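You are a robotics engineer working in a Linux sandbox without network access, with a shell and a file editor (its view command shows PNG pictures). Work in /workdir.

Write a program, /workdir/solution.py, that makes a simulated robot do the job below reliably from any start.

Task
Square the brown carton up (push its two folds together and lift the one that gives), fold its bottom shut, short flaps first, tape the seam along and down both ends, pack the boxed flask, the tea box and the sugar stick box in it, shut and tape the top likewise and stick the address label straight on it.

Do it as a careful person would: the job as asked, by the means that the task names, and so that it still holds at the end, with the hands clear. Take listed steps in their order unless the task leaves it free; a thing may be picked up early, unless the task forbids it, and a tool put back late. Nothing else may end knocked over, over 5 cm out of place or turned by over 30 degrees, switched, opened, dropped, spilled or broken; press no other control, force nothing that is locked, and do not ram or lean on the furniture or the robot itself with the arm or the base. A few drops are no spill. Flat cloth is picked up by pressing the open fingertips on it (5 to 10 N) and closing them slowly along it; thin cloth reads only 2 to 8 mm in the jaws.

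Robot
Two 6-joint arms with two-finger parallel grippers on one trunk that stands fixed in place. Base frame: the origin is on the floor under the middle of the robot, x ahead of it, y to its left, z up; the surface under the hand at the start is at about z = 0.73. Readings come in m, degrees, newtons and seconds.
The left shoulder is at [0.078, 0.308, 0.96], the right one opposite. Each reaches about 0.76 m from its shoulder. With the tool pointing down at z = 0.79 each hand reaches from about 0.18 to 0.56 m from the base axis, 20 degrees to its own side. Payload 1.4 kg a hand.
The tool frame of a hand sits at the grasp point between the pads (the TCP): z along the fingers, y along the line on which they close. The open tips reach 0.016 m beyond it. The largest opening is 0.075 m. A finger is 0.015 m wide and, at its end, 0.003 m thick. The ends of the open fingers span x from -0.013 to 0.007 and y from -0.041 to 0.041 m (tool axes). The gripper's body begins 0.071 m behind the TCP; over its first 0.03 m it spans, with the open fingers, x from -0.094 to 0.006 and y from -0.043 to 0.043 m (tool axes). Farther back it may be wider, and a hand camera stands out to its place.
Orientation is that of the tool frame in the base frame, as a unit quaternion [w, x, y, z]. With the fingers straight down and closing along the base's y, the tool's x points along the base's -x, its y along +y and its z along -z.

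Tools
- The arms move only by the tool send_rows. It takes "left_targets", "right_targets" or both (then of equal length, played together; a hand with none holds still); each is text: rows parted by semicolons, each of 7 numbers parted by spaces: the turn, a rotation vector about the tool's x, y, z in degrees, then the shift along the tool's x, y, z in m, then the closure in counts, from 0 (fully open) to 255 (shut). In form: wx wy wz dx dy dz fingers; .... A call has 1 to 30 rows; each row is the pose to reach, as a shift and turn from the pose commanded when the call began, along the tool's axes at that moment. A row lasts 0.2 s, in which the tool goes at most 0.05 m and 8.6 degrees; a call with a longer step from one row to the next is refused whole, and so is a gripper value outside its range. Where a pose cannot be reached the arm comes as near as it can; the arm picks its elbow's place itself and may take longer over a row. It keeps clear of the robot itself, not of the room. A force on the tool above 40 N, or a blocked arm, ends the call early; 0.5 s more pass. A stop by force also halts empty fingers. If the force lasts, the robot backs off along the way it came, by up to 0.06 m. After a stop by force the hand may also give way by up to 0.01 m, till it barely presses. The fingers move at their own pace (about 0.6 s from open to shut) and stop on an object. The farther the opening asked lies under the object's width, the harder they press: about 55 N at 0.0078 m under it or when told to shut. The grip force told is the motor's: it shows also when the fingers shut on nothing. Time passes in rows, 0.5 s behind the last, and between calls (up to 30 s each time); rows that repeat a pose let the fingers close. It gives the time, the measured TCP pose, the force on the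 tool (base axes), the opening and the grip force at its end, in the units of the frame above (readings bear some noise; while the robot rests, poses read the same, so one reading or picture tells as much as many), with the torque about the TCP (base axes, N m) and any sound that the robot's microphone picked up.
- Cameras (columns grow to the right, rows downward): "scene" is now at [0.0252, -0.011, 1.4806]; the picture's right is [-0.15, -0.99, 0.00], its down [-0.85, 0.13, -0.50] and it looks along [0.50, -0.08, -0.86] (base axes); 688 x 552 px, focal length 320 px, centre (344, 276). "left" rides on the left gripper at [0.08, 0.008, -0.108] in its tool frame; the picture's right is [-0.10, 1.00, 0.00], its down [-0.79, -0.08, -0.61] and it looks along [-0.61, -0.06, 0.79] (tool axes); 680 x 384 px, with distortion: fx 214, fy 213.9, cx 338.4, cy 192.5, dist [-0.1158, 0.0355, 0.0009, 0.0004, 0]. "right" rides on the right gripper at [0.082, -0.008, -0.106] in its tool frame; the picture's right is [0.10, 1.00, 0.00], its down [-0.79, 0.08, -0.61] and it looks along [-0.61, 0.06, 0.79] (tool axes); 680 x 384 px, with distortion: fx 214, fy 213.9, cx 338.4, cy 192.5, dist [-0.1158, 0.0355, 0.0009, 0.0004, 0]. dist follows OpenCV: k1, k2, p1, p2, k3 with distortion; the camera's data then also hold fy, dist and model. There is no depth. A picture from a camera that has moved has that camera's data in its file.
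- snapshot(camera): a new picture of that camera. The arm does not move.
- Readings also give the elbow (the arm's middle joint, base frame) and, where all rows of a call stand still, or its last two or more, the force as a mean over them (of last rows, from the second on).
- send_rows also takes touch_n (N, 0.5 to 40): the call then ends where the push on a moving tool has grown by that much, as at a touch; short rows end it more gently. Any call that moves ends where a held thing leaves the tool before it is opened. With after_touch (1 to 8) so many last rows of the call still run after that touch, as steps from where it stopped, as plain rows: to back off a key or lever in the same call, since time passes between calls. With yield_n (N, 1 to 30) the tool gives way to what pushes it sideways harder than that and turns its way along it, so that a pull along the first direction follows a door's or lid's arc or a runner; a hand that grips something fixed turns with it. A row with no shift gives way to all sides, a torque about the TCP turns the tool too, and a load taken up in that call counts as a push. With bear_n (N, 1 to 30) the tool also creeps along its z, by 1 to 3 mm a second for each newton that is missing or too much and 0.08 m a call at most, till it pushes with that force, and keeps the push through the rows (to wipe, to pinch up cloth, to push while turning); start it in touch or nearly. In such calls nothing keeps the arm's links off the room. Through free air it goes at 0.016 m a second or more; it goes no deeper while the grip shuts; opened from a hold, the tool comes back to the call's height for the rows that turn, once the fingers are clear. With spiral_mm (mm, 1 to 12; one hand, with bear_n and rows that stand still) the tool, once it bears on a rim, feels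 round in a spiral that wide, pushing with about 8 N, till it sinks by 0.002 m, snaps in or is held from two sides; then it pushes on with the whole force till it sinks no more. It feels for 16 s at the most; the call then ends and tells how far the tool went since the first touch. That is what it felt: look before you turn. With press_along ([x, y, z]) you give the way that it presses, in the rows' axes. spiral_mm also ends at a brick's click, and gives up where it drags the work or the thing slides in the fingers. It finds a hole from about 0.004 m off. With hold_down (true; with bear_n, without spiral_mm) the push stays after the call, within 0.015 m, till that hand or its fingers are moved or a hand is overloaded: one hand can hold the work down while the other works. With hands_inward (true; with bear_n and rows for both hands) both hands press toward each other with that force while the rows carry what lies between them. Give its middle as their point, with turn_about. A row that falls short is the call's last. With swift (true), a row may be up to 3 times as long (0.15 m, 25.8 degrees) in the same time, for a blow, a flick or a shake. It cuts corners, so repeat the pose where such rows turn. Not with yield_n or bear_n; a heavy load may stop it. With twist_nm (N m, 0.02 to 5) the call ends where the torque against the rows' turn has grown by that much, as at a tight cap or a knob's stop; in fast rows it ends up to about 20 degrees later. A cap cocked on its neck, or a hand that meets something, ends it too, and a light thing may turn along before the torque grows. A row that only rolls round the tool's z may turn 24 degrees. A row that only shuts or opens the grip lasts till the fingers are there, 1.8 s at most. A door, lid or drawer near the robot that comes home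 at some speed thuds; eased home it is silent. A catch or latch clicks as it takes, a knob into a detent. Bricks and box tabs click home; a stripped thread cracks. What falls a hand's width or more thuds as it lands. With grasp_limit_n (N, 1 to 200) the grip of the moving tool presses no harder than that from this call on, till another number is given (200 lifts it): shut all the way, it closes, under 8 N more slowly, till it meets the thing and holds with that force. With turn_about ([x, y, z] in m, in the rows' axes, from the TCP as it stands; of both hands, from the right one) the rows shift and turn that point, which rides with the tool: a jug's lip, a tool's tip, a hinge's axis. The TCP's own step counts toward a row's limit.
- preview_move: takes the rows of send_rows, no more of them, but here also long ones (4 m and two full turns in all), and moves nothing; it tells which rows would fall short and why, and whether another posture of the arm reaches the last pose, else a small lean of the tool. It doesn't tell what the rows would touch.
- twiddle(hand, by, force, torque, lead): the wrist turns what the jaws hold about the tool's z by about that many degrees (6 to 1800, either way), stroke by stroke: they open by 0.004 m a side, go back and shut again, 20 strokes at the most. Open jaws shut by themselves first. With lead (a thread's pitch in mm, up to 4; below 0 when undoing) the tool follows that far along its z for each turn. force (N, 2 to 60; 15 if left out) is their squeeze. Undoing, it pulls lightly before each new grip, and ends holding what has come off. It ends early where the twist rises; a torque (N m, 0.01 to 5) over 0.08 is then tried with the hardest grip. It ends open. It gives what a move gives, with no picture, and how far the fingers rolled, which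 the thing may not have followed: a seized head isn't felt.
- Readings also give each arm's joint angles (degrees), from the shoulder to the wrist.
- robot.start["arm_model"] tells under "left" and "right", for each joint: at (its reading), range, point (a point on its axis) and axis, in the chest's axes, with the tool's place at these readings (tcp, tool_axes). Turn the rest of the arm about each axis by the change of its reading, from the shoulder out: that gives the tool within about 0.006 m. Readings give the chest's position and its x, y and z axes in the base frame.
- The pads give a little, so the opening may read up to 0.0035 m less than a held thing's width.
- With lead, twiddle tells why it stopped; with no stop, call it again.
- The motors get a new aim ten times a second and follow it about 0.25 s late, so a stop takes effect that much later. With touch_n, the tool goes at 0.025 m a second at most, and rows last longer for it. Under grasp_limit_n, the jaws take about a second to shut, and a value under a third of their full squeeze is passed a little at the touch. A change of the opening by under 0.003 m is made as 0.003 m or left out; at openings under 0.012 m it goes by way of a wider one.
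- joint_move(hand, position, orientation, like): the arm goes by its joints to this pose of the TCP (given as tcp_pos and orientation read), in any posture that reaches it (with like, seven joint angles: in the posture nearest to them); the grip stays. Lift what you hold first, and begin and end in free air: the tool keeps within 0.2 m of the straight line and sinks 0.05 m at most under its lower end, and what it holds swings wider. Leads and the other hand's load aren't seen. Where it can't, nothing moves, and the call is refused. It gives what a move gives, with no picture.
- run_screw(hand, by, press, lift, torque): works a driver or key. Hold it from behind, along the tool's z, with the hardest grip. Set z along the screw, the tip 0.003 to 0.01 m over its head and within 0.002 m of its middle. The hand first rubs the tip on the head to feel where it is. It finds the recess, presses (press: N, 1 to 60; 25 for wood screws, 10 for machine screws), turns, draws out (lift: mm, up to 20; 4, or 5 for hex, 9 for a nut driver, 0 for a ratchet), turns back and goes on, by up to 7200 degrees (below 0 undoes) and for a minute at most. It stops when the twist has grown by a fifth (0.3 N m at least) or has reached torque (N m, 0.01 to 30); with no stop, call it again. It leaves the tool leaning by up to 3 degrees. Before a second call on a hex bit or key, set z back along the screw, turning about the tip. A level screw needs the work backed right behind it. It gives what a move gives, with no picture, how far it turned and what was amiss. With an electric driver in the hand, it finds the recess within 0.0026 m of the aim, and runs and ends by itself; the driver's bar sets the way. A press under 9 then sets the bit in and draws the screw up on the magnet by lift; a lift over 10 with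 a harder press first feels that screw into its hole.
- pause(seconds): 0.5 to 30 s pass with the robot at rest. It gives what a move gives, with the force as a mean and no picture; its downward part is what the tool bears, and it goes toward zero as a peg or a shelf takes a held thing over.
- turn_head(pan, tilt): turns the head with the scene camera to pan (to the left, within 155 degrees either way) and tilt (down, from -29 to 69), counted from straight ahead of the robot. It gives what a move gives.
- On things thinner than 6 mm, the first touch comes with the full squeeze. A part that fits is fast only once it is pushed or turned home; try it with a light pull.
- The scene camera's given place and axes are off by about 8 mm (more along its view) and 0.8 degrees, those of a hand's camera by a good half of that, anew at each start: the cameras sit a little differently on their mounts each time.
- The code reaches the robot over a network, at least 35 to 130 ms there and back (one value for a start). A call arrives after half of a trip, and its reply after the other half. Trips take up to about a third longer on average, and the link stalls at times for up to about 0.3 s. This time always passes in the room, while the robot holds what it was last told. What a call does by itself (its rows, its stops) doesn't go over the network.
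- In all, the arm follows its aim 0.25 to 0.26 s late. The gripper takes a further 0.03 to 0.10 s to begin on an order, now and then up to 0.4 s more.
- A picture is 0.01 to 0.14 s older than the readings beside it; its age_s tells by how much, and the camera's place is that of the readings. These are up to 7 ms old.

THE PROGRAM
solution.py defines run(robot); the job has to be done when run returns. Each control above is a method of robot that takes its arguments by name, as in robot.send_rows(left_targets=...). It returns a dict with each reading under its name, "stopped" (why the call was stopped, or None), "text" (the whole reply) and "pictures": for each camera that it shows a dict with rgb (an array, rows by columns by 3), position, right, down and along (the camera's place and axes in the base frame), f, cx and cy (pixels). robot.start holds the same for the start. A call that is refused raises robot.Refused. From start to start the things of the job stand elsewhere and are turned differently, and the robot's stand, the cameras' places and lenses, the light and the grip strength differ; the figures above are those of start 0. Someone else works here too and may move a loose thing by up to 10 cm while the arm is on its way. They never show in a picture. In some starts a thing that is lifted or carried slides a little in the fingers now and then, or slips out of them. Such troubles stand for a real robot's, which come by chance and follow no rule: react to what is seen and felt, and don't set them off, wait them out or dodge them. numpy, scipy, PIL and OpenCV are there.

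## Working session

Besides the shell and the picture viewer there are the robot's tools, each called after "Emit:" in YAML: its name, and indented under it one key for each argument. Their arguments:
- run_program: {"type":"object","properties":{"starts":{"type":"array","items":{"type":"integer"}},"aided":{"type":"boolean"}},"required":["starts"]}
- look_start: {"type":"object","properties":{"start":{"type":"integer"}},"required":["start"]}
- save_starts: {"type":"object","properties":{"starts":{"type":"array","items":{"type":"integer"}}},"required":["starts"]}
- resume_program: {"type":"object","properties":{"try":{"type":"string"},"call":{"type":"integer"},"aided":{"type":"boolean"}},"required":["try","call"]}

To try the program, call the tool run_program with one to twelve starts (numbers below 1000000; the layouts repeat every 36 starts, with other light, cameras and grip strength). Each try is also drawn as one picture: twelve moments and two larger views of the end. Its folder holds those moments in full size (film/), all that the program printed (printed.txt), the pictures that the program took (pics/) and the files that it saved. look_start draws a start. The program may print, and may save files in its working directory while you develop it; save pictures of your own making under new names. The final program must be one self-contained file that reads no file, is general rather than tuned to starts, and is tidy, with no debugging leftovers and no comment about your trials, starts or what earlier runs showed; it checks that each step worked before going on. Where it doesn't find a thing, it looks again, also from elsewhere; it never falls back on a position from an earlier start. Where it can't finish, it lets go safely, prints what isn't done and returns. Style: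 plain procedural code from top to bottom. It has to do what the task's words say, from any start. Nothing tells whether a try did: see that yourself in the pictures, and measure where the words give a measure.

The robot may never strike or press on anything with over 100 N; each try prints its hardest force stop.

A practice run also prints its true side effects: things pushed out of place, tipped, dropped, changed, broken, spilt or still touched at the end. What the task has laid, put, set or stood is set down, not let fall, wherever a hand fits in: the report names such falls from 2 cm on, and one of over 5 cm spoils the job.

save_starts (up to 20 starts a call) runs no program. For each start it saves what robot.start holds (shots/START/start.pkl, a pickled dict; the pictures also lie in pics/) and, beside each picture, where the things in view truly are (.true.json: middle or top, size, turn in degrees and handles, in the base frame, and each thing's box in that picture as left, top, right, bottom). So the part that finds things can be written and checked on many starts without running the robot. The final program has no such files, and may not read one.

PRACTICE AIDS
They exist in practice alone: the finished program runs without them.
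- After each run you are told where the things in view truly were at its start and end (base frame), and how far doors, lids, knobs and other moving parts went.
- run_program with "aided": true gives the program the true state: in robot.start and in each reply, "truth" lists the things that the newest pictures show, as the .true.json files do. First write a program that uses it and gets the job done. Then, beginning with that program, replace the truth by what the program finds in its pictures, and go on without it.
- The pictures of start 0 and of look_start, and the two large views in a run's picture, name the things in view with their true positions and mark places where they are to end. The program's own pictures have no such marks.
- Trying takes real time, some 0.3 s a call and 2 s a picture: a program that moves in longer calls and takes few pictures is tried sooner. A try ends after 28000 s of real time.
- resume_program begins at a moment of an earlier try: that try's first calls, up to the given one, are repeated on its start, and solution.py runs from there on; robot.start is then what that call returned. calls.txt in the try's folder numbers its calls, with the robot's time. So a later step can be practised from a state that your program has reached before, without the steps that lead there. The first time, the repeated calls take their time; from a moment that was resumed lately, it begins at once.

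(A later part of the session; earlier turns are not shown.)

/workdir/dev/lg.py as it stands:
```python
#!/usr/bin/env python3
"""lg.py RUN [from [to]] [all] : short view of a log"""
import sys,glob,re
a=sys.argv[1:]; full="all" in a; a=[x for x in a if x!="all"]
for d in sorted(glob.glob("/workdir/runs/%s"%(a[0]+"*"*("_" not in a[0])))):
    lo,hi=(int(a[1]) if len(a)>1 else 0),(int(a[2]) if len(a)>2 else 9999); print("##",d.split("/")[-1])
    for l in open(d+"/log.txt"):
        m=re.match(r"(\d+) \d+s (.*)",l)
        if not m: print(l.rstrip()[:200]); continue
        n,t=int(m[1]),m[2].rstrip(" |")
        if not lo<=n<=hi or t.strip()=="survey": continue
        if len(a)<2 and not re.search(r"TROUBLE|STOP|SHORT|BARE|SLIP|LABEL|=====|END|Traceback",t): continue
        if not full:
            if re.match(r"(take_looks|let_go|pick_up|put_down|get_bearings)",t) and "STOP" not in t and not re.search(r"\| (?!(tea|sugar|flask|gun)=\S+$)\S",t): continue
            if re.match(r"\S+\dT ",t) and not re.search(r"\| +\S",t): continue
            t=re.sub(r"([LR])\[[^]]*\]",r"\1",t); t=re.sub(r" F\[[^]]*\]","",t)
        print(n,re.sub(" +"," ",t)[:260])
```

Emit:
run_program:
  starts: [83,85,89,91,92,94,96,98,99,100,106,107]
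  aided: true

```text
start 83: the program ran to its end; ended at 972 s after 496 calls; force stops 0; side effects: none; picture: runs/122_start83/film.png
truly, at the start (base frame, m): boxed flask middle [0.258, 0.119, 0.757], turned -94.0 degrees; brown carton inside top [0.381, -0.093, 0.818], turned -95.0 degrees; tea box middle [0.413, 0.252, 0.751], turned -170.0 degrees; sugar stick box middle [0.381, 0.102, 0.747], turned -4.0 degrees; address label middle [0.55, 0.119, 0.805], turned -78.0 degrees; brown carton front bottom flap middle [0.332, -0.088, 0.732], turned to 0.0 degrees (shut 90.0, open 0.0); brown carton left bottom flap middle [0.339, -0.054, 0.739], turned to 0.0 degrees (shut 90.0, open 0.0); brown carton left wall middle [0.428, -0.062, 0.739], turned to 2.0 degrees (shut 90.0, open 0.0); brown carton back bottom flap middle [0.316, -0.258, 0.742], turned to 0.0 degrees (shut 90.0, open 0.0); brown carton back wall middle [0.409, -0.266, 0.742], turned to 178.0 degrees (shut 90.0, open 0.0); brown carton left top flap middle [0.518, -0.071, 0.739], turned to 0.0 degrees (shut 90.0, open 0.0); brown carton front top flap middle [0.518, -0.106, 0.732], turned to 0.0 degrees (shut 90.0, open 0.0); label feeder middle [0.575, 0.124, 0.767], turned -78.0 degrees; brown carton back top flap middle [0.503, -0.275, 0.742], turned to 0.0 degrees (shut 90.0, open 0.0); leaflet middle [0.722, -0.221, 0.863], turned -75.0 degrees
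truly, at the end (base frame, m): brown carton middle [0.388, -0.251, 0.782], turned 149.0 degrees; brown carton inside top [0.433, -0.176, 0.738], turned 149.0 degrees; sugar stick box middle [0.456, -0.263, 0.755], turned -31.0 degrees; address label middle [0.457, -0.146, 0.835], turned -121.0 degrees; red tape gun middle [0.532, -0.569, 0.759], turned 9.0 degrees; brown carton front top flap middle [0.41, -0.214, 0.833], turned to 90.2 degrees (shut 90.0, open 0.0)
truly, parts that move: brown carton front bottom flap turns from 90 (shut) to 0 (open) degrees: 0 at the start, -1.4 to 90.3 on the way, 90 at the end; brown carton left bottom flap turns from 90 (shut) to 0 (open) degrees: 0 at the start, 0 to 128.8 on the way, 89.7 at the end; brown carton left wall turns from 90 (shut) to 0 (open) degrees: 2 at the start, 2 to 111.2 on the way, 89.1 at the end; brown carton back bottom flap turns from 90 (shut) to 0 (open) degrees: 0 at the start, -9.3 to 90.3 on the way, 90 at the end; brown carton back wall turns from 90 (shut) to 0 (open) degrees: 178 at the start, 68.8 to 178 on the way, 90.9 at the end; brown carton left top flap turns from 90 (shut) to 0 (open) degrees: 0 at the start, -3.7 to 115.2 on the way, 90 at the end; brown carton front top flap turns from 90 (shut) to 0 (open) degrees: 0 at the start, -2.4 to 90.3 on the way, 90.2 at the end; brown carton back top flap turns from 90 (shut) to 0 (open) degrees: 0 at the start, -1.7 to 90.3 on the way, 90.2 at the end
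The carton is packed, taped and labelled.

start 85: the program ran to its end; ended at 1026 s after 586 calls; force stops 0; side effects: none; picture: runs/122_start85/film.png
truly, at the start (base frame, m): brown carton middle [0.48, -0.224, 0.732], turned -93.0 degrees; boxed flask middle [0.266, 0.058, 0.757], turned 96.0 degrees; brown carton inside top [0.436, -0.222, 0.818], turned -93.0 degrees; tea box middle [0.403, 0.119, 0.751], turned 27.0 degrees; sugar stick box middle [0.395, -0.005, 0.747], turned -134.0 degrees; address label middle [0.513, 0.06, 0.805], turned -90.0 degrees; brown carton left bottom flap middle [0.392, -0.185, 0.739], turned to 0.0 degrees (shut 90.0, open 0.0); brown carton front bottom flap middle [0.387, -0.22, 0.732], turned to 0.0 degrees (shut 90.0, open 0.0); brown carton left wall middle [0.482, -0.189, 0.739], turned to 2.0 degrees (shut 90.0, open 0.0); brown carton back bottom flap middle [0.379, -0.389, 0.742], turned to 0.0 degrees (shut 90.0, open 0.0); brown carton left top flap middle [0.572, -0.193, 0.739], turned to 0.0 degrees (shut 90.0, open 0.0); brown carton back wall middle [0.473, -0.394, 0.742], turned to 178.0 degrees (shut 90.0, open 0.0); label feeder middle [0.539, 0.06, 0.767], turned -90.0 degrees
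truly, at the end (base frame, m): brown carton middle [0.393, -0.277, 0.782], turned 151.0 degrees; sugar stick box middle [0.468, -0.277, 0.755], turned 152.0 degrees; address label middle [0.459, -0.162, 0.835], turned -121.0 degrees; red tape gun middle [0.443, -0.646, 0.759], turned 11.0 degrees; brown carton front top flap middle [0.415, -0.239, 0.833], turned to 90.2 degrees (shut 90.0, open 0.0)
truly, parts that move: brown carton left bottom flap turns from 90 (shut) to 0 (open) degrees: 0 at the start, 0 to 124.3 on the way, 89.8 at the end; brown carton front bottom flap turns from 90 (shut) to 0 (open) degrees: 0 at the start, -1 to 90.3 on the way, 90 at the end; brown carton left wall turns from 90 (shut) to 0 (open) degrees: 2 at the start, 2 to 105.3 on the way, 90.5 at the end; brown carton back bottom flap turns from 90 (shut) to 0 (open) degrees: 0 at the start, -7.9 to 90.3 on the way, 90 at the end; brown carton left top flap turns from 90 (shut) to 0 (open) degrees: 0 at the start, -2.7 to 115.1 on the way, 89.9 at the end; brown carton back wall turns from 90 (shut) to 0 (open) degrees: 178 at the start, 74.7 to 178 on the way, 89.5 at the end; brown carton front top flap turns from 90 (shut) to 0 (open) degrees: 0 at the start, -3.3 to 90.3 on the way, 90.2 at the end; brown carton back top flap turns from 90 (shut) to 0 (open) degrees: 0 at the start, -1.6 to 90.3 on the way, 90.2 at the end
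Trying to square the carton: the fingers aren't at the folds.
Trying to square the carton: the fingers aren't at the folds.
Trying to shut and tape the bottom: stopped in row 3 (right hand): the held thing left the tool; the commanded pose is now the measured one.
Trying to pack the sugar: the sugar was moved.
The carton is packed, taped and labelled.

start 89: the program ran to its end; ended at 1029 s after 565 calls; force stops 0; side effects: none; picture: runs/122_start89/film.png
truly, at the start (base frame, m): boxed flask middle [0.378, 0.095, 0.757], turned -90.0 degrees; brown carton inside top [0.443, -0.165, 0.818], turned -90.0 degrees; tea box middle [0.502, 0.211, 0.751], turned -57.0 degrees; sugar stick box middle [0.532, 0.002, 0.747], turned 166.0 degrees; address label middle [0.613, 0.11, 0.805], turned -90.0 degrees; brown carton front bottom flap middle [0.394, -0.165, 0.732], turned to 0.0 degrees (shut 90.0, open 0.0); brown carton left bottom flap middle [0.398, -0.13, 0.739], turned to 0.0 degrees (shut 90.0, open 0.0); brown carton back bottom flap middle [0.394, -0.335, 0.742], turned to 0.0 degrees (shut 90.0, open 0.0); brown carton left wall middle [0.488, -0.13, 0.739], turned to 2.0 degrees (shut 90.0, open 0.0); brown carton back wall middle [0.488, -0.335, 0.742], turned to 178.0 degrees (shut 90.0, open 0.0); brown carton left top flap middle [0.578, -0.13, 0.739], turned to 0.0 degrees (shut 90.0, open 0.0); brown carton front top flap middle [0.582, -0.165, 0.732], turned to 0.0 degrees (shut 90.0, open 0.0); brown carton back top flap middle [0.582, -0.335, 0.742], turned to 0.0 degrees (shut 90.0, open 0.0); label feeder middle [0.639, 0.11, 0.767], turned -90.0 degrees
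truly, at the end (base frame, m): brown carton middle [0.428, -0.257, 0.782], turned 148.0 degrees; brown carton inside top [0.473, -0.183, 0.738], turned 148.0 degrees; sugar stick box middle [0.497, -0.261, 0.755], turned 149.0 degrees; address label middle [0.492, -0.14, 0.835], turned -122.0 degrees; red tape gun middle [0.547, -0.602, 0.759], turned 11.0 degrees
truly, parts that move: brown carton front bottom flap turns from 90 (shut) to 0 (open) degrees: 0 at the start, -0.6 to 90.3 on the way, 90 at the end; brown carton left bottom flap turns from 90 (shut) to 0 (open) degrees: 0 at the start, -0.4 to 122.4 on the way, 89.8 at the end; brown carton back bottom flap turns from 90 (shut) to 0 (open) degrees: 0 at the start, -6.3 to 90.3 on the way, 90 at the end; brown carton left wall turns from 90 (shut) to 0 (open) degrees: 2 at the start, 2 to 103.3 on the way, 87.7 at the end; brown carton back wall turns from 90 (shut) to 0 (open) degrees: 178 at the start, 76.7 to 178 on the way, 92.3 at the end; brown carton left top flap turns from 90 (shut) to 0 (open) degrees: 0 at the start, -3.1 to 115.2 on the way, 90 at the end; brown carton front top flap turns from 90 (shut) to 0 (open) degrees: 0 at the start, -3.5 to 90.3 on the way, 90.2 at the end; brown carton back top flap turns from 90 (shut) to 0 (open) degrees: 0 at the start, -1.4 to 90.3 on the way, 90.2 at the end
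Trying to pack the flask: the flask doesn't get down into the carton.
The carton is packed, taped and labelled.

start 91: the program ran to its end; ended at 339 s after 205 calls; force stops 0; side effects: none; picture: runs/122_start91/film.png
truly, at the start (base frame, m): brown carton middle [0.433, -0.255, 0.732], turned -88.0 degrees; boxed flask middle [0.329, 0.039, 0.757], turned -86.0 degrees; brown carton inside top [0.389, -0.257, 0.818], turned -88.0 degrees; tea box middle [0.446, 0.152, 0.751], turned 112.0 degrees; sugar stick box middle [0.445, -0.056, 0.747], turned 18.0 degrees; address label middle [0.581, -0.009, 0.805], turned -71.0 degrees; brown carton front bottom flap middle [0.34, -0.259, 0.732], turned to 0.0 degrees (shut 90.0, open 0.0); brown carton left bottom flap middle [0.342, -0.224, 0.739], turned to 0.0 degrees (shut 90.0, open 0.0); brown carton back bottom flap middle [0.346, -0.429, 0.742], turned to 0.0 degrees (shut 90.0, open 0.0); brown carton left wall middle [0.432, -0.22, 0.739], turned to 2.0 degrees (shut 90.0, open 0.0); brown carton back wall middle [0.44, -0.425, 0.742], turned to 178.0 degrees (shut 90.0, open 0.0); brown carton front top flap middle [0.527, -0.252, 0.732], turned to 0.0 degrees (shut 90.0, open 0.0); brown carton left top flap middle [0.522, -0.217, 0.739], turned to 0.0 degrees (shut 90.0, open 0.0); brown carton back top flap middle [0.534, -0.422, 0.742], turned to 0.0 degrees (shut 90.0, open 0.0)
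truly, at the end (base frame, m): brown carton middle [0.35, -0.234, 0.732], turned -80.0 degrees; boxed flask middle [0.321, 0.189, 0.757], turned -50.0 degrees; tea box middle [0.44, 0.236, 0.751], turned 165.0 degrees; sugar stick box middle [0.564, 0.157, 0.747], turned -58.0 degrees; address label middle [0.581, -0.009, 0.805], turned -71.0 degrees; brown carton right bottom flap middle [0.289, -0.399, 0.813], turned to -0.0 degrees (shut 90.0, open 0.0); brown carton back bottom flap middle [0.268, -0.308, 0.894], turned to 1.7 degrees (shut 90.0, open 0.0); brown carton right wall middle [0.377, -0.383, 0.813], turned to 69.9 degrees (shut 90.0, open 0.0); brown carton back wall middle [0.36, -0.291, 0.895], turned to 110.1 degrees (shut 90.0, open 0.0); brown carton right top flap middle [0.465, -0.366, 0.813], turned to -0.0 degrees (shut 90.0, open 0.0); brown carton back top flap middle [0.453, -0.274, 0.895], turned to 0.0 degrees (shut 90.0, open 0.0); brown carton front bottom flap middle [0.257, -0.251, 0.732], turned to 0.0 degrees (shut 90.0, open 0.0); brown carton left bottom flap middle [0.245, -0.16, 0.814], turned to 0.3 degrees (shut 90.0, open 0.0); red tape gun middle [0.524, -0.676, 0.759], turned 1.0 degrees
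truly, parts that move: brown carton front bottom flap turns from 90 (shut) to 0 (open) degrees: 0 at the start, 0 to 0 on the way, 0 at the end; brown carton left bottom flap turns from 90 (shut) to 0 (open) degrees: 0 at the start, 0 to 0.3 on the way, 0.3 at the end; brown carton back bottom flap turns from 90 (shut) to 0 (open) degrees: 0 at the start, 0 to 1.9 on the way, 1.7 at the end; brown carton left wall turns from 90 (shut) to 0 (open) degrees: 2 at the start, 2 to 135 on the way, 69.9 at the end; brown carton back wall turns from 90 (shut) to 0 (open) degrees: 178 at the start, 45 to 178 on the way, 110.1 at the end; brown carton front top flap turns from 90 (shut) to 0 (open) degrees: 0 at the start, 0 to 0 on the way, 0 at the end; brown carton left top flap turns from 90 (shut) to 0 (open) degrees: 0 at the start, 0 to 0 on the way, 0 at the end; brown carton back top flap turns from 90 (shut) to 0 (open) degrees: 0 at the start, 0 to 0 on the way, 0 at the end
Trying to stand it bottom up: the right hand doesn't get there.
Trying to stand it bottom up: the right hand doesn't get there.
Trying to stand it bottom up: the right hand doesn't get there.
Trying to stand it bottom up: the right hand doesn't get there.
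Trying to stand it bottom up: the right hand doesn't get there.
Not done: stand it bottom up, shut and tape the bottom, lay it on its end, stand it upright, pack the flask, pack the tea, pack the sugar, shut and tape the top, put the gun back, stick the label on.

start 92: the program ran to its end; ended at 925 s after 490 calls; force stops 0; side effects: none; picture: runs/122_start92/film.png
truly, at the start (base frame, m): boxed flask middle [0.428, 0.095, 0.757], turned -90.0 degrees; brown carton inside top [0.493, -0.165, 0.818], turned -90.0 degrees; tea box middle [0.511, 0.235, 0.751], turned 14.0 degrees; sugar stick box middle [0.541, 0.037, 0.747], turned 115.0 degrees; address label middle [0.663, 0.11, 0.805], turned -90.0 degrees; brown carton left bottom flap middle [0.448, -0.13, 0.739], turned to 0.0 degrees (shut 90.0, open 0.0); brown carton front bottom flap middle [0.444, -0.165, 0.732], turned to 0.0 degrees (shut 90.0, open 0.0); brown carton back bottom flap middle [0.444, -0.335, 0.742], turned to 0.0 degrees (shut 90.0, open 0.0); brown carton left wall middle [0.538, -0.13, 0.739], turned to 2.0 degrees (shut 90.0, open 0.0); brown carton back wall middle [0.538, -0.335, 0.742], turned to 178.0 degrees (shut 90.0, open 0.0); brown carton left top flap middle [0.628, -0.13, 0.739], turned to 0.0 degrees (shut 90.0, open 0.0)
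truly, at the end (base frame, m): brown carton middle [0.436, -0.246, 0.782], turned 146.0 degrees; brown carton inside top [0.484, -0.174, 0.738], turned 146.0 degrees; sugar stick box middle [0.496, -0.255, 0.755], turned 148.0 degrees; address label middle [0.511, -0.135, 0.835], turned -124.0 degrees
truly, parts that move: brown carton left bottom flap turns from 90 (shut) to 0 (open) degrees: 0 at the start, 0 to 120 on the way, 89.8 at the end; brown carton front bottom flap turns from 90 (shut) to 0 (open) degrees: 0 at the start, -0.7 to 90.3 on the way, 90 at the end; brown carton back bottom flap turns from 90 (shut) to 0 (open) degrees: 0 at the start, -9.5 to 90.3 on the way, 90 at the end; brown carton left wall turns from 90 (shut) to 0 (open) degrees: 2 at the start, 2 to 135 on the way, 89.9 at the end; brown carton back wall turns from 90 (shut) to 0 (open) degrees: 178 at the start, 45 to 178 on the way, 90.1 at the end; brown carton left top flap turns from 90 (shut) to 0 (open) degrees: 0 at the start, -2.2 to 115.2 on the way, 89.9 at the end; brown carton front top flap turns from 90 (shut) to 0 (open) degrees: 0 at the start, -1.8 to 90.3 on the way, 90.2 at the end; brown carton back top flap turns from 90 (shut) to 0 (open) degrees: 0 at the start, -0.9 to 90.3 on the way, 90.2 at the end
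Trying to square the carton: stopped in row 7 (left hand): the held thing left the tool; the commanded pose is now the measured one.
The carton is packed, taped and labelled.

start 94: the program ran to its end; ended at 913 s after 497 calls; force stops 0; side effects: sugar stick box was let fall 3 cm into its place; picture: runs/122_start94/film.png
truly, at the start (base frame, m): brown carton middle [0.445, -0.163, 0.732], turned -85.0 degrees; boxed flask middle [0.38, 0.192, 0.757], turned -95.0 degrees; brown carton inside top [0.401, -0.167, 0.818], turned -85.0 degrees; tea box middle [0.498, 0.166, 0.751], turned -114.0 degrees; sugar stick box middle [0.627, 0.003, 0.747], turned 144.0 degrees; address label middle [0.614, 0.207, 0.805], turned -104.0 degrees; brown carton left bottom flap middle [0.353, -0.136, 0.739], turned to 0.0 degrees (shut 90.0, open 0.0); brown carton front bottom flap middle [0.352, -0.171, 0.732], turned to 0.0 degrees (shut 90.0, open 0.0); brown carton left wall middle [0.442, -0.128, 0.739], turned to 2.0 degrees (shut 90.0, open 0.0); brown carton back bottom flap middle [0.366, -0.34, 0.742], turned to 0.0 degrees (shut 90.0, open 0.0); brown carton left top flap middle [0.532, -0.12, 0.739], turned to 0.0 degrees (shut 90.0, open 0.0); brown carton back wall middle [0.459, -0.332, 0.742], turned to 178.0 degrees (shut 90.0, open 0.0); brown carton front top flap middle [0.539, -0.155, 0.732], turned to 0.0 degrees (shut 90.0, open 0.0); brown carton back top flap middle [0.553, -0.324, 0.742], turned to 0.0 degrees (shut 90.0, open 0.0)
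truly, at the end (base frame, m): brown carton middle [0.44, -0.216, 0.782], turned 151.0 degrees; brown carton inside top [0.482, -0.14, 0.738], turned 151.0 degrees; sugar stick box middle [0.513, -0.214, 0.755], turned 153.0 degrees; address label middle [0.499, -0.097, 0.835], turned -120.0 degrees; red tape gun middle [0.529, -0.547, 0.759], turned 14.0 degrees
truly, parts that move: brown carton left bottom flap turns from 90 (shut) to 0 (open) degrees: 0 at the start, -0.7 to 110.7 on the way, 89.7 at the end; brown carton front bottom flap turns from 90 (shut) to 0 (open) degrees: 0 at the start, -1.2 to 90.3 on the way, 90 at the end; brown carton left wall turns from 90 (shut) to 0 (open) degrees: 2 at the start, 2 to 105.8 on the way, 87.7 at the end; brown carton back bottom flap turns from 90 (shut) to 0 (open) degrees: 0 at the start, -9 to 90.3 on the way, 90 at the end; brown carton left top flap turns from 90 (shut) to 0 (open) degrees: 0 at the start, -3.2 to 115.2 on the way, 90 at the end; brown carton back wall turns from 90 (shut) to 0 (open) degrees: 178 at the start, 74.2 to 178 on the way, 92.3 at the end; brown carton front top flap turns from 90 (shut) to 0 (open) degrees: 0 at the start, -1.6 to 90.3 on the way, 90.2 at the end; brown carton back top flap turns from 90 (shut) to 0 (open) degrees: 0 at the start, -1.7 to 90.3 on the way, 90.2 at the end
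The carton is packed, taped and labelled.

start 96: the program ran to its end; ended at 876 s after 472 calls; force stops 0; side effects: sugar stick box was let fall 2 cm into its place; picture: runs/122_start96/film.png
truly, at the start (base frame, m): boxed flask middle [0.325, 0.15, 0.757], turned -90.0 degrees; brown carton inside top [0.383, -0.139, 0.818], turned -80.0 degrees; tea box middle [0.494, 0.227, 0.751], turned -157.0 degrees; sugar stick box middle [0.431, 0.089, 0.747], turned -14.0 degrees; address label middle [0.619, 0.164, 0.805], turned -101.0 degrees; brown carton left bottom flap middle [0.333, -0.112, 0.739], turned to 0.0 degrees (shut 90.0, open 0.0); brown carton front bottom flap middle [0.335, -0.147, 0.732], turned to 0.0 degrees (shut 90.0, open 0.0); brown carton left wall middle [0.421, -0.096, 0.739], turned to 2.0 degrees (shut 90.0, open 0.0); brown carton back bottom flap middle [0.365, -0.315, 0.742], turned to 0.0 degrees (shut 90.0, open 0.0); brown carton left top flap middle [0.509, -0.08, 0.739], turned to 0.0 degrees (shut 90.0, open 0.0); brown carton front top flap middle [0.52, -0.114, 0.732], turned to 0.0 degrees (shut 90.0, open 0.0); brown carton back wall middle [0.458, -0.298, 0.742], turned to 178.0 degrees (shut 90.0, open 0.0); brown carton back top flap middle [0.55, -0.281, 0.742], turned to 0.0 degrees (shut 90.0, open 0.0); label feeder middle [0.644, 0.159, 0.767], turned -101.0 degrees
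truly, at the end (base frame, m): brown carton middle [0.457, -0.229, 0.782], turned 153.0 degrees; brown carton inside top [0.497, -0.151, 0.738], turned 153.0 degrees; sugar stick box middle [0.527, -0.23, 0.755], turned -25.0 degrees; address label middle [0.516, -0.111, 0.835], turned -117.0 degrees; red tape gun middle [0.477, -0.602, 0.759], turned -9.0 degrees
truly, parts that move: brown carton left bottom flap turns from 90 (shut) to 0 (open) degrees: 0 at the start, 0 to 121 on the way, 89.8 at the end; brown carton front bottom flap turns from 90 (shut) to 0 (open) degrees: 0 at the start, -1.2 to 90.3 on the way, 90 at the end; brown carton left wall turns from 90 (shut) to 0 (open) degrees: 2 at the start, 2 to 135 on the way, 88.2 at the end; brown carton back bottom flap turns from 90 (shut) to 0 (open) degrees: 0 at the start, -8.2 to 90.3 on the way, 90 at the end; brown carton left top flap turns from 90 (shut) to 0 (open) degrees: 0 at the start, -3.4 to 115.1 on the way, 90 at the end; brown carton front top flap turns from 90 (shut) to 0 (open) degrees: 0 at the start, -2.4 to 90.3 on the way, 90.2 at the end; brown carton back wall turns from 90 (shut) to 0 (open) degrees: 178 at the start, 45 to 178 on the way, 91.8 at the end; brown carton back top flap turns from 90 (shut) to 0 (open) degrees: 0 at the start, -0.9 to 90.3 on the way, 90.2 at the end
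The carton is packed, taped and labelled.

start 98: the program ran to its end; ended at 920 s after 490 calls; force stops 0; side effects: none; picture: runs/122_start98/film.png
truly, at the start (base frame, m): boxed flask middle [0.335, 0.138, 0.757], turned -91.0 degrees; brown carton inside top [0.404, -0.106, 0.818], turned -80.0 degrees; tea box middle [0.432, 0.239, 0.751], turned -60.0 degrees; sugar stick box middle [0.448, 0.072, 0.747], turned 0.0 degrees; address label middle [0.569, 0.217, 0.805], turned -83.0 degrees; brown carton left bottom flap middle [0.354, -0.079, 0.739], turned to 0.0 degrees (shut 90.0, open 0.0); brown carton front bottom flap middle [0.356, -0.114, 0.732], turned to 0.0 degrees (shut 90.0, open 0.0); brown carton left wall middle [0.442, -0.063, 0.739], turned to 2.0 degrees (shut 90.0, open 0.0); brown carton back bottom flap middle [0.385, -0.282, 0.742], turned to 0.0 degrees (shut 90.0, open 0.0); brown carton back wall middle [0.478, -0.265, 0.742], turned to 178.0 degrees (shut 90.0, open 0.0); brown carton left top flap middle [0.531, -0.048, 0.739], turned to 0.0 degrees (shut 90.0, open 0.0); brown carton front top flap middle [0.541, -0.082, 0.732], turned to 0.0 degrees (shut 90.0, open 0.0); brown carton back top flap middle [0.57, -0.249, 0.742], turned to 0.0 degrees (shut 90.0, open 0.0); label feeder middle [0.595, 0.22, 0.767], turned -83.0 degrees
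truly, at the end (base frame, m): brown carton middle [0.436, -0.239, 0.782], turned 147.0 degrees; brown carton inside top [0.484, -0.166, 0.738], turned 147.0 degrees; sugar stick box middle [0.509, -0.244, 0.755], turned -30.0 degrees; address label middle [0.503, -0.128, 0.835], turned -123.0 degrees; red tape gun middle [0.489, -0.546, 0.759], turned 14.0 degrees
truly, parts that move: brown carton left bottom flap turns from 90 (shut) to 0 (open) degrees: 0 at the start, -0.6 to 118.1 on the way, 89.7 at the end; brown carton front bottom flap turns from 90 (shut) to 0 (open) degrees: 0 at the start, -0.9 to 90.3 on the way, 90 at the end; brown carton left wall turns from 90 (shut) to 0 (open) degrees: 2 at the start, 2 to 109.4 on the way, 87.7 at the end; brown carton back bottom flap turns from 90 (shut) to 0 (open) degrees: 0 at the start, -6.5 to 90.3 on the way, 90 at the end; brown carton back wall turns from 90 (shut) to 0 (open) degrees: 178 at the start, 70.6 to 178 on the way, 92.3 at the end; brown carton left top flap turns from 90 (shut) to 0 (open) degrees: 0 at the start, -2.5 to 115.2 on the way, 90 at the end; brown carton front top flap turns from 90 (shut) to 0 (open) degrees: 0 at the start, -2.3 to 90.3 on the way, 90.2 at the end; brown carton back top flap turns from 90 (shut) to 0 (open) degrees: 0 at the start, -1.5 to 90.3 on the way, 90.2 at the end
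Trying to pack the tea: stopped in row 6 (left hand): the held thing left the tool; the commanded pose is now the measured one.
The carton is packed, taped and labelled.

start 99: the program ran to its end; ended at 904 s after 485 calls; force stops 0; side effects: none; picture: runs/122_start99/film.png
truly, at the start (base frame, m): brown carton middle [0.466, -0.216, 0.732], turned -69.0 degrees; boxed flask middle [0.383, 0.253, 0.757], turned -95.0 degrees; brown carton inside top [0.424, -0.232, 0.818], turned -69.0 degrees; tea box middle [0.497, 0.181, 0.751], turned 115.0 degrees; sugar stick box middle [0.418, 0.049, 0.747], turned 36.0 degrees; address label middle [0.627, 0.138, 0.805], turned -111.0 degrees; brown carton left bottom flap middle [0.37, -0.215, 0.739], turned to 0.0 degrees (shut 90.0, open 0.0); brown carton front bottom flap middle [0.378, -0.249, 0.732], turned to 0.0 degrees (shut 90.0, open 0.0); brown carton left wall middle [0.454, -0.183, 0.739], turned to 2.0 degrees (shut 90.0, open 0.0); brown carton left top flap middle [0.538, -0.152, 0.739], turned to 0.0 degrees (shut 90.0, open 0.0); brown carton front top flap middle [0.554, -0.183, 0.732], turned to 0.0 degrees (shut 90.0, open 0.0); brown carton back bottom flap middle [0.438, -0.408, 0.742], turned to 0.0 degrees (shut 90.0, open 0.0); brown carton back wall middle [0.526, -0.375, 0.742], turned to 178.0 degrees (shut 90.0, open 0.0); brown carton back top flap middle [0.614, -0.342, 0.742], turned to 0.0 degrees (shut 90.0, open 0.0); label feeder middle [0.652, 0.129, 0.767], turned -111.0 degrees
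truly, at the end (base frame, m): brown carton middle [0.422, -0.223, 0.782], turned 149.0 degrees; brown carton inside top [0.467, -0.149, 0.738], turned 149.0 degrees; sugar stick box middle [0.494, -0.226, 0.755], turned -26.0 degrees; address label middle [0.485, -0.112, 0.835], turned -121.0 degrees
truly, parts that move: brown carton left bottom flap turns from 90 (shut) to 0 (open) degrees: 0 at the start, -0.4 to 110.4 on the way, 89.8 at the end; brown carton front bottom flap turns from 90 (shut) to 0 (open) degrees: 0 at the start, -1.5 to 90.3 on the way, 90 at the end; brown carton left wall turns from 90 (shut) to 0 (open) degrees: 2 at the start, 2 to 104.7 on the way, 88.6 at the end; brown carton left top flap turns from 90 (shut) to 0 (open) degrees: 0 at the start, -2.5 to 115.2 on the way, 90 at the end; brown carton front top flap turns from 90 (shut) to 0 (open) degrees: 0 at the start, -1.5 to 90.3 on the way, 90.2 at the end; brown carton back bottom flap turns from 90 (shut) to 0 (open) degrees: 0 at the start, -8.2 to 90.3 on the way, 90 at the end; brown carton back wall turns from 90 (shut) to 0 (open) degrees: 178 at the start, 75.3 to 178 on the way, 91.4 at the end; brown carton back top flap turns from 90 (shut) to 0 (open) degrees: 0 at the start, -1.5 to 90.3 on the way, 90.2 at the end
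The carton is packed, taped and labelled.

start 100: the program ran to its end; ended at 948 s after 500 calls; force stops 0; side effects: sugar stick box was let fall 2 cm into its place; picture: runs/122_start100/film.png
truly, at the start (base frame, m): boxed flask middle [0.421, -0.002, 0.757], turned 82.0 degrees; brown carton inside top [0.493, -0.215, 0.818], turned -90.0 degrees; tea box middle [0.558, 0.163, 0.751], turned 69.0 degrees; sugar stick box middle [0.534, -0.058, 0.747], turned -178.0 degrees; address label middle [0.663, 0.06, 0.805], turned -90.0 degrees; brown carton front bottom flap middle [0.444, -0.215, 0.732], turned to 0.0 degrees (shut 90.0, open 0.0); brown carton left bottom flap middle [0.448, -0.18, 0.739], turned to 0.0 degrees (shut 90.0, open 0.0); brown carton back bottom flap middle [0.444, -0.385, 0.742], turned to 0.0 degrees (shut 90.0, open 0.0); brown carton left wall middle [0.538, -0.18, 0.739], turned to 2.0 degrees (shut 90.0, open 0.0); brown carton back wall middle [0.538, -0.385, 0.742], turned to 178.0 degrees (shut 90.0, open 0.0); brown carton left top flap middle [0.628, -0.18, 0.739], turned to 0.0 degrees (shut 90.0, open 0.0); brown carton back top flap middle [0.632, -0.385, 0.742], turned to 0.0 degrees (shut 90.0, open 0.0)
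truly, at the end (base frame, m): brown carton middle [0.413, -0.247, 0.782], turned 155.0 degrees; brown carton inside top [0.449, -0.168, 0.738], turned 155.0 degrees; sugar stick box middle [0.479, -0.239, 0.755], turned 156.0 degrees; address label middle [0.464, -0.125, 0.835], turned -115.0 degrees
truly, parts that move: brown carton front bottom flap turns from 90 (shut) to 0 (open) degrees: 0 at the start, -0.5 to 90.3 on the way, 90 at the end; brown carton left bottom flap turns from 90 (shut) to 0 (open) degrees: 0 at the start, -0.1 to 113.8 on the way, 89.7 at the end; brown carton back bottom flap turns from 90 (shut) to 0 (open) degrees: 0 at the start, -7.8 to 90.3 on the way, 90 at the end; brown carton left wall turns from 90 (shut) to 0 (open) degrees: 2 at the start, 2 to 108 on the way, 87.7 at the end; brown carton back wall turns from 90 (shut) to 0 (open) degrees: 178 at the start, 72 to 178 on the way, 92.3 at the end; brown carton left top flap turns from 90 (shut) to 0 (open) degrees: 0 at the start, -1.6 to 112.4 on the way, 90 at the end; brown carton back top flap turns from 90 (shut) to 0 (open) degrees: 0 at the start, -1.8 to 90.3 on the way, 90.2 at the end; brown carton front top flap turns from 90 (shut) to 0 (open) degrees: 0 at the start, -3.4 to 90.3 on the way, 90.2 at the end
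The carton is packed, taped and labelled.

start 106: the program ran to its end; ended at 929 s after 505 calls; force stops 0; side effects: none; picture: runs/122_start106/film.png
truly, at the start (base frame, m): brown carton middle [0.431, -0.13, 0.732], turned -77.0 degrees; boxed flask middle [0.324, 0.112, 0.757], turned -89.0 degrees; brown carton inside top [0.387, -0.14, 0.818], turned -77.0 degrees; tea box middle [0.4, 0.264, 0.751], turned 8.0 degrees; sugar stick box middle [0.473, 0.141, 0.747], turned 59.0 degrees; address label middle [0.61, 0.165, 0.805], turned -109.0 degrees; brown carton front bottom flap middle [0.339, -0.151, 0.732], turned to 0.0 degrees (shut 90.0, open 0.0); brown carton left bottom flap middle [0.335, -0.116, 0.739], turned to 0.0 degrees (shut 90.0, open 0.0); brown carton left wall middle [0.423, -0.096, 0.739], turned to 2.0 degrees (shut 90.0, open 0.0); brown carton back bottom flap middle [0.377, -0.316, 0.742], turned to 0.0 degrees (shut 90.0, open 0.0); brown carton back wall middle [0.468, -0.296, 0.742], turned to 178.0 degrees (shut 90.0, open 0.0); brown carton front top flap middle [0.522, -0.11, 0.732], turned to 0.0 degrees (shut 90.0, open 0.0); brown carton left top flap middle [0.511, -0.076, 0.739], turned to 0.0 degrees (shut 90.0, open 0.0); brown carton back top flap middle [0.56, -0.275, 0.742], turned to 0.0 degrees (shut 90.0, open 0.0); leaflet middle [0.762, -0.162, 0.863], turned -104.0 degrees
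truly, at the end (base frame, m): brown carton middle [0.422, -0.251, 0.782], turned 148.0 degrees; sugar stick box middle [0.491, -0.261, 0.755], turned -29.0 degrees; address label middle [0.491, -0.142, 0.835], turned -122.0 degrees
truly, parts that move: brown carton front bottom flap turns from 90 (shut) to 0 (open) degrees: 0 at the start, -1.2 to 90.3 on the way, 90 at the end; brown carton left bottom flap turns from 90 (shut) to 0 (open) degrees: 0 at the start, 0 to 116.9 on the way, 89.8 at the end; brown carton left wall turns from 90 (shut) to 0 (open) degrees: 2 at the start, 2 to 135 on the way, 87.7 at the end; brown carton back bottom flap turns from 90 (shut) to 0 (open) degrees: 0 at the start, -9 to 90.3 on the way, 90 at the end; brown carton back wall turns from 90 (shut) to 0 (open) degrees: 178 at the start, 45 to 178 on the way, 92.3 at the end; brown carton front top flap turns from 90 (shut) to 0 (open) degrees: 0 at the start, -2.1 to 90.3 on the way, 90.2 at the end; brown carton left top flap turns from 90 (shut) to 0 (open) degrees: 0 at the start, -3.3 to 115 on the way, 90 at the end; brown carton back top flap turns from 90 (shut) to 0 (open) degrees: 0 at the start, -1 to 90.3 on the way, 90.2 at the end
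The carton is packed, taped and labelled.

start 107: the program ran to its end; ended at 992 s after 538 calls; force stops 0; side effects: none; picture: runs/122_start107/film.png
truly, at the start (base frame, m): boxed flask middle [0.349, 0.121, 0.757], turned 89.0 degrees; brown carton inside top [0.523, -0.202, 0.818], turned -118.0 degrees; tea box middle [0.559, 0.186, 0.751], turned -91.0 degrees; sugar stick box middle [0.504, 0.013, 0.747], turned -12.0 degrees; address label middle [0.645, 0.08, 0.805], turned -90.0 degrees; brown carton front bottom flap middle [0.48, -0.179, 0.732], turned to 0.0 degrees (shut 90.0, open 0.0); brown carton back bottom flap middle [0.4, -0.329, 0.742], turned to 0.0 degrees (shut 90.0, open 0.0); brown carton left bottom flap middle [0.5, -0.15, 0.739], turned to 0.0 degrees (shut 90.0, open 0.0); brown carton right bottom flap middle [0.387, -0.362, 0.735], turned to -0.0 degrees (shut 90.0, open 0.0); brown carton back wall middle [0.483, -0.373, 0.742], turned to 178.0 degrees (shut 90.0, open 0.0); brown carton left wall middle [0.579, -0.192, 0.739], turned to 2.0 degrees (shut 90.0, open 0.0); brown carton left top flap middle [0.659, -0.234, 0.739], turned to 0.0 degrees (shut 90.0, open 0.0); brown carton back top flap middle [0.566, -0.417, 0.742], turned to 0.0 degrees (shut 90.0, open 0.0)
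truly, at the end (base frame, m): brown carton middle [0.428, -0.248, 0.782], turned 148.0 degrees; brown carton inside top [0.474, -0.174, 0.738], turned 148.0 degrees; sugar stick box middle [0.497, -0.252, 0.755], turned -31.0 degrees; address label middle [0.492, -0.138, 0.835], turned -122.0 degrees
truly, parts that move: brown carton front bottom flap turns from 90 (shut) to 0 (open) degrees: 0 at the start, -3.4 to 90.3 on the way, 90 at the end; brown carton back bottom flap turns from 90 (shut) to 0 (open) degrees: 0 at the start, -9.6 to 90.3 on the way, 90 at the end; brown carton left bottom flap turns from 90 (shut) to 0 (open) degrees: 0 at the start, -0.3 to 129.7 on the way, 89.8 at the end; brown carton right bottom flap turns from 90 (shut) to 0 (open) degrees: -0 at the start, -0.4 to 125.4 on the way, 89.7 at the end; brown carton back wall turns from 90 (shut) to 0 (open) degrees: 178 at the start, 76.5 to 178 on the way, 92.3 at the end; brown carton left wall turns from 90 (shut) to 0 (open) degrees: 2 at the start, 2 to 103.5 on the way, 87.7 at the end; brown carton left top flap turns from 90 (shut) to 0 (open) degrees: 0 at the start, -2.6 to 115.1 on the way, 89.9 at the end; brown carton back top flap turns from 90 (shut) to 0 (open) degrees: 0 at the start, -1.6 to 90.3 on the way, 90.2 at the end
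The carton is packed, taped and labelled.
```

```bash
cd /workdir && python3 dev/lg.py 122_start91 60 135 all | cut -c1-230
```

```text
## 122_start91
60 drag:1272T |R[433,-341,811] e[2,1,3] r0 F[0,0,1] o75.0
62 through:1265 |R[432,-341,775] e[0,1,2] r0 F[0,0,1] o75.0
63 through:1265 |R[431,-341,759] e[-1,0,1] r0 F[-1,1,6] o74.9
64 through:1265 |R[392,-245,760] e[9,-1,2] r1 F[2,-2,5] o74.9 | C=[400,-177,732,-87,0]
65 through:1265 |R[381,-246,814] e[-2,-2,-4] r1 F[-1,0,-2] o75.0
66 slide_flat:1405T |R[198,-559,1017] e[-2,1,-3] r1 F[0,2,-3] o75.0
67  survey [flat 0.91 [402,-263] 3]
68 drag:1272T |L[355,-103,807] e[-2,0,3] r0 F[1,-2,0] o75.0
69 drag:1272T |R[405,-341,812] e[1,2,4] r0 F[-1,-1,1] o75.0
71 through:1265 |L[355,-104,772] e[-1,-1,3] r0 F[-2,3,1] o75.0 |R[404,-342,776] e[0,1,2] r0 F[1,0,2] o75.0
72 through:1265 |L[355,-104,761] e[-1,-1,7] r1 F[3,-4,7] o75.0 |R[403,-342,760] e[-1,1,1] r0 F[0,1,6] o75.0
73 through:1265 |L[323,-111,761] e[2,0,7] r1 F[4,0,9] o74.7 |R[407,-337,759] e[1,2,1] r0 F[-2,-1,8] o74.9 | C=[382,-176,732,-79,0]
74 through:1265 |L[323,-110,807] e[3,1,-7] r1 F[0,1,-1] o75.0 |R[404,-339,815] e[-3,0,-4] r1 F[2,-1,-1] o75.0
75 slide_flat:1405T |L[200,562,1021] e[0,2,1] r0 F[2,2,1] o75.0
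76 slide_flat:1405T |R[198,-559,1020] e[-2,1,0] r0 F[1,0,1] o75.0
77  survey [flat 0.91 [396,-261] 11]
78 drag:1272T |R[395,-261,810] e[2,0,2] r1 F[3,0,0] o75.0
80 through:1265 |R[394,-262,775] e[0,-1,2] r0 F[-2,0,1] o75.0
81 through:1265 |R[392,-260,759] e[-2,1,1] r0 F[0,0,8] o75.0
82 through:1265 |R[358,-302,761] e[9,2,3] r1 F[3,2,5] o75.0 | C=[352,-214,732,-79,0]
83 through:1265 |R[347,-302,813] e[-2,2,-5] r1 F[1,1,-2] o75.0
84 slide_flat:1405T |R[199,-558,1018] e[-1,2,-2] r0 F[1,-1,0] o75.0
85  survey [flat 0.91 [367,-298] 12]
86 pop_open:1366T |L[315,-69,808] e[-1,0,4] r0 F[1,0,1] o0.7
87 pop_open:1367T |R[408,-535,808] e[-1,-3,-1] r0 F[-3,3,1] o18.8
89 pop_open:1369 |L[316,-68,761] e[0,0,2] r0 F[0,-2,1] o0.7 |R[409,-535,767] e[0,-2,2] r0 F[-2,2,1] o18.8
90 pop_open:1371 |L[313,-68,745] e[-3,1,1] r0 F[-2,3,9] o0.4 |R[407,-533,748] e[-1,0,-2] r0 F[-3,2,3] o18.8
91 pop_open:1374 |L e[-3,1,1] r1 F[-2,3,9] o0.0 |R[403,-500,749] e[2,-1,1] r1 F[5,-10,2] o18.1 | C=[348,-196,732,-79,0]
92 pop_open:1379 |L[313,-67,745] e[-3,0,1] r0 F[-3,4,9] o0.0 |R[393,-475,884] e[-3,1,-6] r1 F[2,-9,2] o18.3 | C=[344,-192,762,-80,15] lw=13
93 pop_open:1381 |L[313,-68,746] e[-2,-1,2] r1 F[-2,5,7] o0.2 |R[384,-446,893] e[-13,30,3] r8 F[-1,-3,2] o18.6 | C=[344,-197,743,-81,5] lw=44
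94 over_fold:1391 |L[313,-67,746] e[-2,0,2] r1 F[-2,5,6] o0.2 |R[366,-283,917] e[3,-1,7] r1 F[-2,-1,5] o0.0 | C=[346,-198,733,-80,1] lw=101
95 over_fold:1392 |L[287,66,923] e[-1,-1,-1] r0 F[1,-2,-2] o0.7 |R e[3,-1,7] r1 F[-1,0,7] o0.0
97 over_fold:1395 |R[369,-305,914] e[-1,12,1] r3 F[-1,1,4] o0.0 | C=[350,-234,732,-80,0] lw=107
98 over_fold:1397 |R[378,-351,958] e[0,3,-6] r1 F[-1,1,-2] o0.0 | lw=83
99 over_fold:1398T |L[202,561,1016] e[2,1,-4] r1 F[-1,-3,-2] o75.0
100 over_fold:1398T |R[199,-559,1016] e[-1,1,-4] r0 F[1,-1,1] o75.0
101  find [flat 0.58 [370,-306] 16]
101  carton recognise_carton:921 lying 0.88 [351,-239] 10 sh-5 lying:0.88 bottom up:0.84
101 ===== 2 stand it bottom up real 190s
102  carton prepare:2340 lying 0.88 [351,-239] 10 sh-5
103  survey [flask 0.82 [320,191] -50 err [-1,2] 0]
103  plan lift=[500,-190]60(0.8) 0.2s
104 pick_up:1057T |L[556,189,824] e[-3,1,3] r1 F[-2,-1,1] o75.0
105  find [sugar 0.82 [560,187] -40 err [3,1] -0]
106 pick_up:1066 |L[561,187,807] e[1,0,6] r1 F[-4,0,1] o75.0
107 pick_up:1068 |L[559,188,762] e[0,0,1] r0 F[0,-1,0] o75.0
108 pick_up:1074 |L[558,188,759] e[-1,0,-2] r0 F[0,0,-2] o44.4
109 pick_up:1080 |L[558,190,826] e[-2,2,-10] r1 F[-6,1,-2] o44.4 | sugar=[555,186,814,-40,1]
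111 put_down:1090T |L[564,164,839] e[1,2,3] r0 F[-9,2,-2] o44.4 | sugar=[562,161,825,-58,2]
113 put_down:1094 |L[566,160,778] e[3,-2,2] r0 F[1,0,0] o44.3 | sugar=[564,158,762,-58,3]
114 put_down:1098 |L[567,159,763] e[3,-3,6] r1 F[2,0,2] o44.4 | sugar=[564,157,748,-58,1]
115 put_down:1102 |L[561,160,758] e[-2,-2,-3] r0 F[0,0,0] o69.3
116 put_down:1103 |L[562,161,826] e[-1,-1,-5] r0 F[-4,1,0] o69.3
117 pick_up:1057T |L[439,72,828] e[1,1,0] r0 F[3,-1,-1] o75.0
118  find [tea 0.84 [439,69] -69 err [1,-1] -1]
119 pick_up:1066 |L[440,69,814] e[1,-1,6] r1 F[0,0,0] o75.0
120 pick_up:1068 |L[437,70,767] e[-1,0,-1] r1 F[-1,0,0] o75.0
121 pick_up:1074 |L[438,70,766] e[-1,0,-2] r0 F[0,0,-1] o51.2
122 pick_up:1080 |L[437,72,834] e[-1,2,-9] r1 F[2,-1,-2] o51.2 | tea=[435,70,818,111,1]
123  find [sugar 0.76 [566,158] -59 err [2,1] -1]
124 put_down:1090T |L[440,239,845] e[0,0,2] r1 F[2,1,-2] o51.2 | tea=[438,236,828,165,4]
126 put_down:1094 |L[441,238,784] e[2,-1,1] r0 F[0,0,0] o51.2 | tea=[440,236,766,164,3]
127 put_down:1098 |L[441,239,769] e[2,0,5] r0 F[0,1,3] o51.2 | tea=[440,236,752,165,1]
128 put_down:1102 |L[441,238,768] e[1,-1,0] r1 F[1,0,0] o75.0
129 put_down:1103 |L[438,240,832] e[-1,1,-6] r0 F[1,0,-2] o75.0
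130 prepare:2356T |L[199,562,1017] e[-1,2,-3] r0 F[-1,-2,-1] o75.0
132  carton stand_up:1472 lying 0.88 [351,-239] 10 sh-5
133 SHORT stand_up:1478 right row 22 (row 22: the arm would meet the robot's body; short by 0.007 m and 5.0 degrees)
134 SHORT stand_up:1478 right row 2 (row 2: the arm would meet the robot's body; short by 0.008 m and 5.0 degrees)
135 SHORT stand_up:1478 right row 1 (row 1: the arm would meet the robot's body; short by 0.009 m and 6.0 degrees)
```

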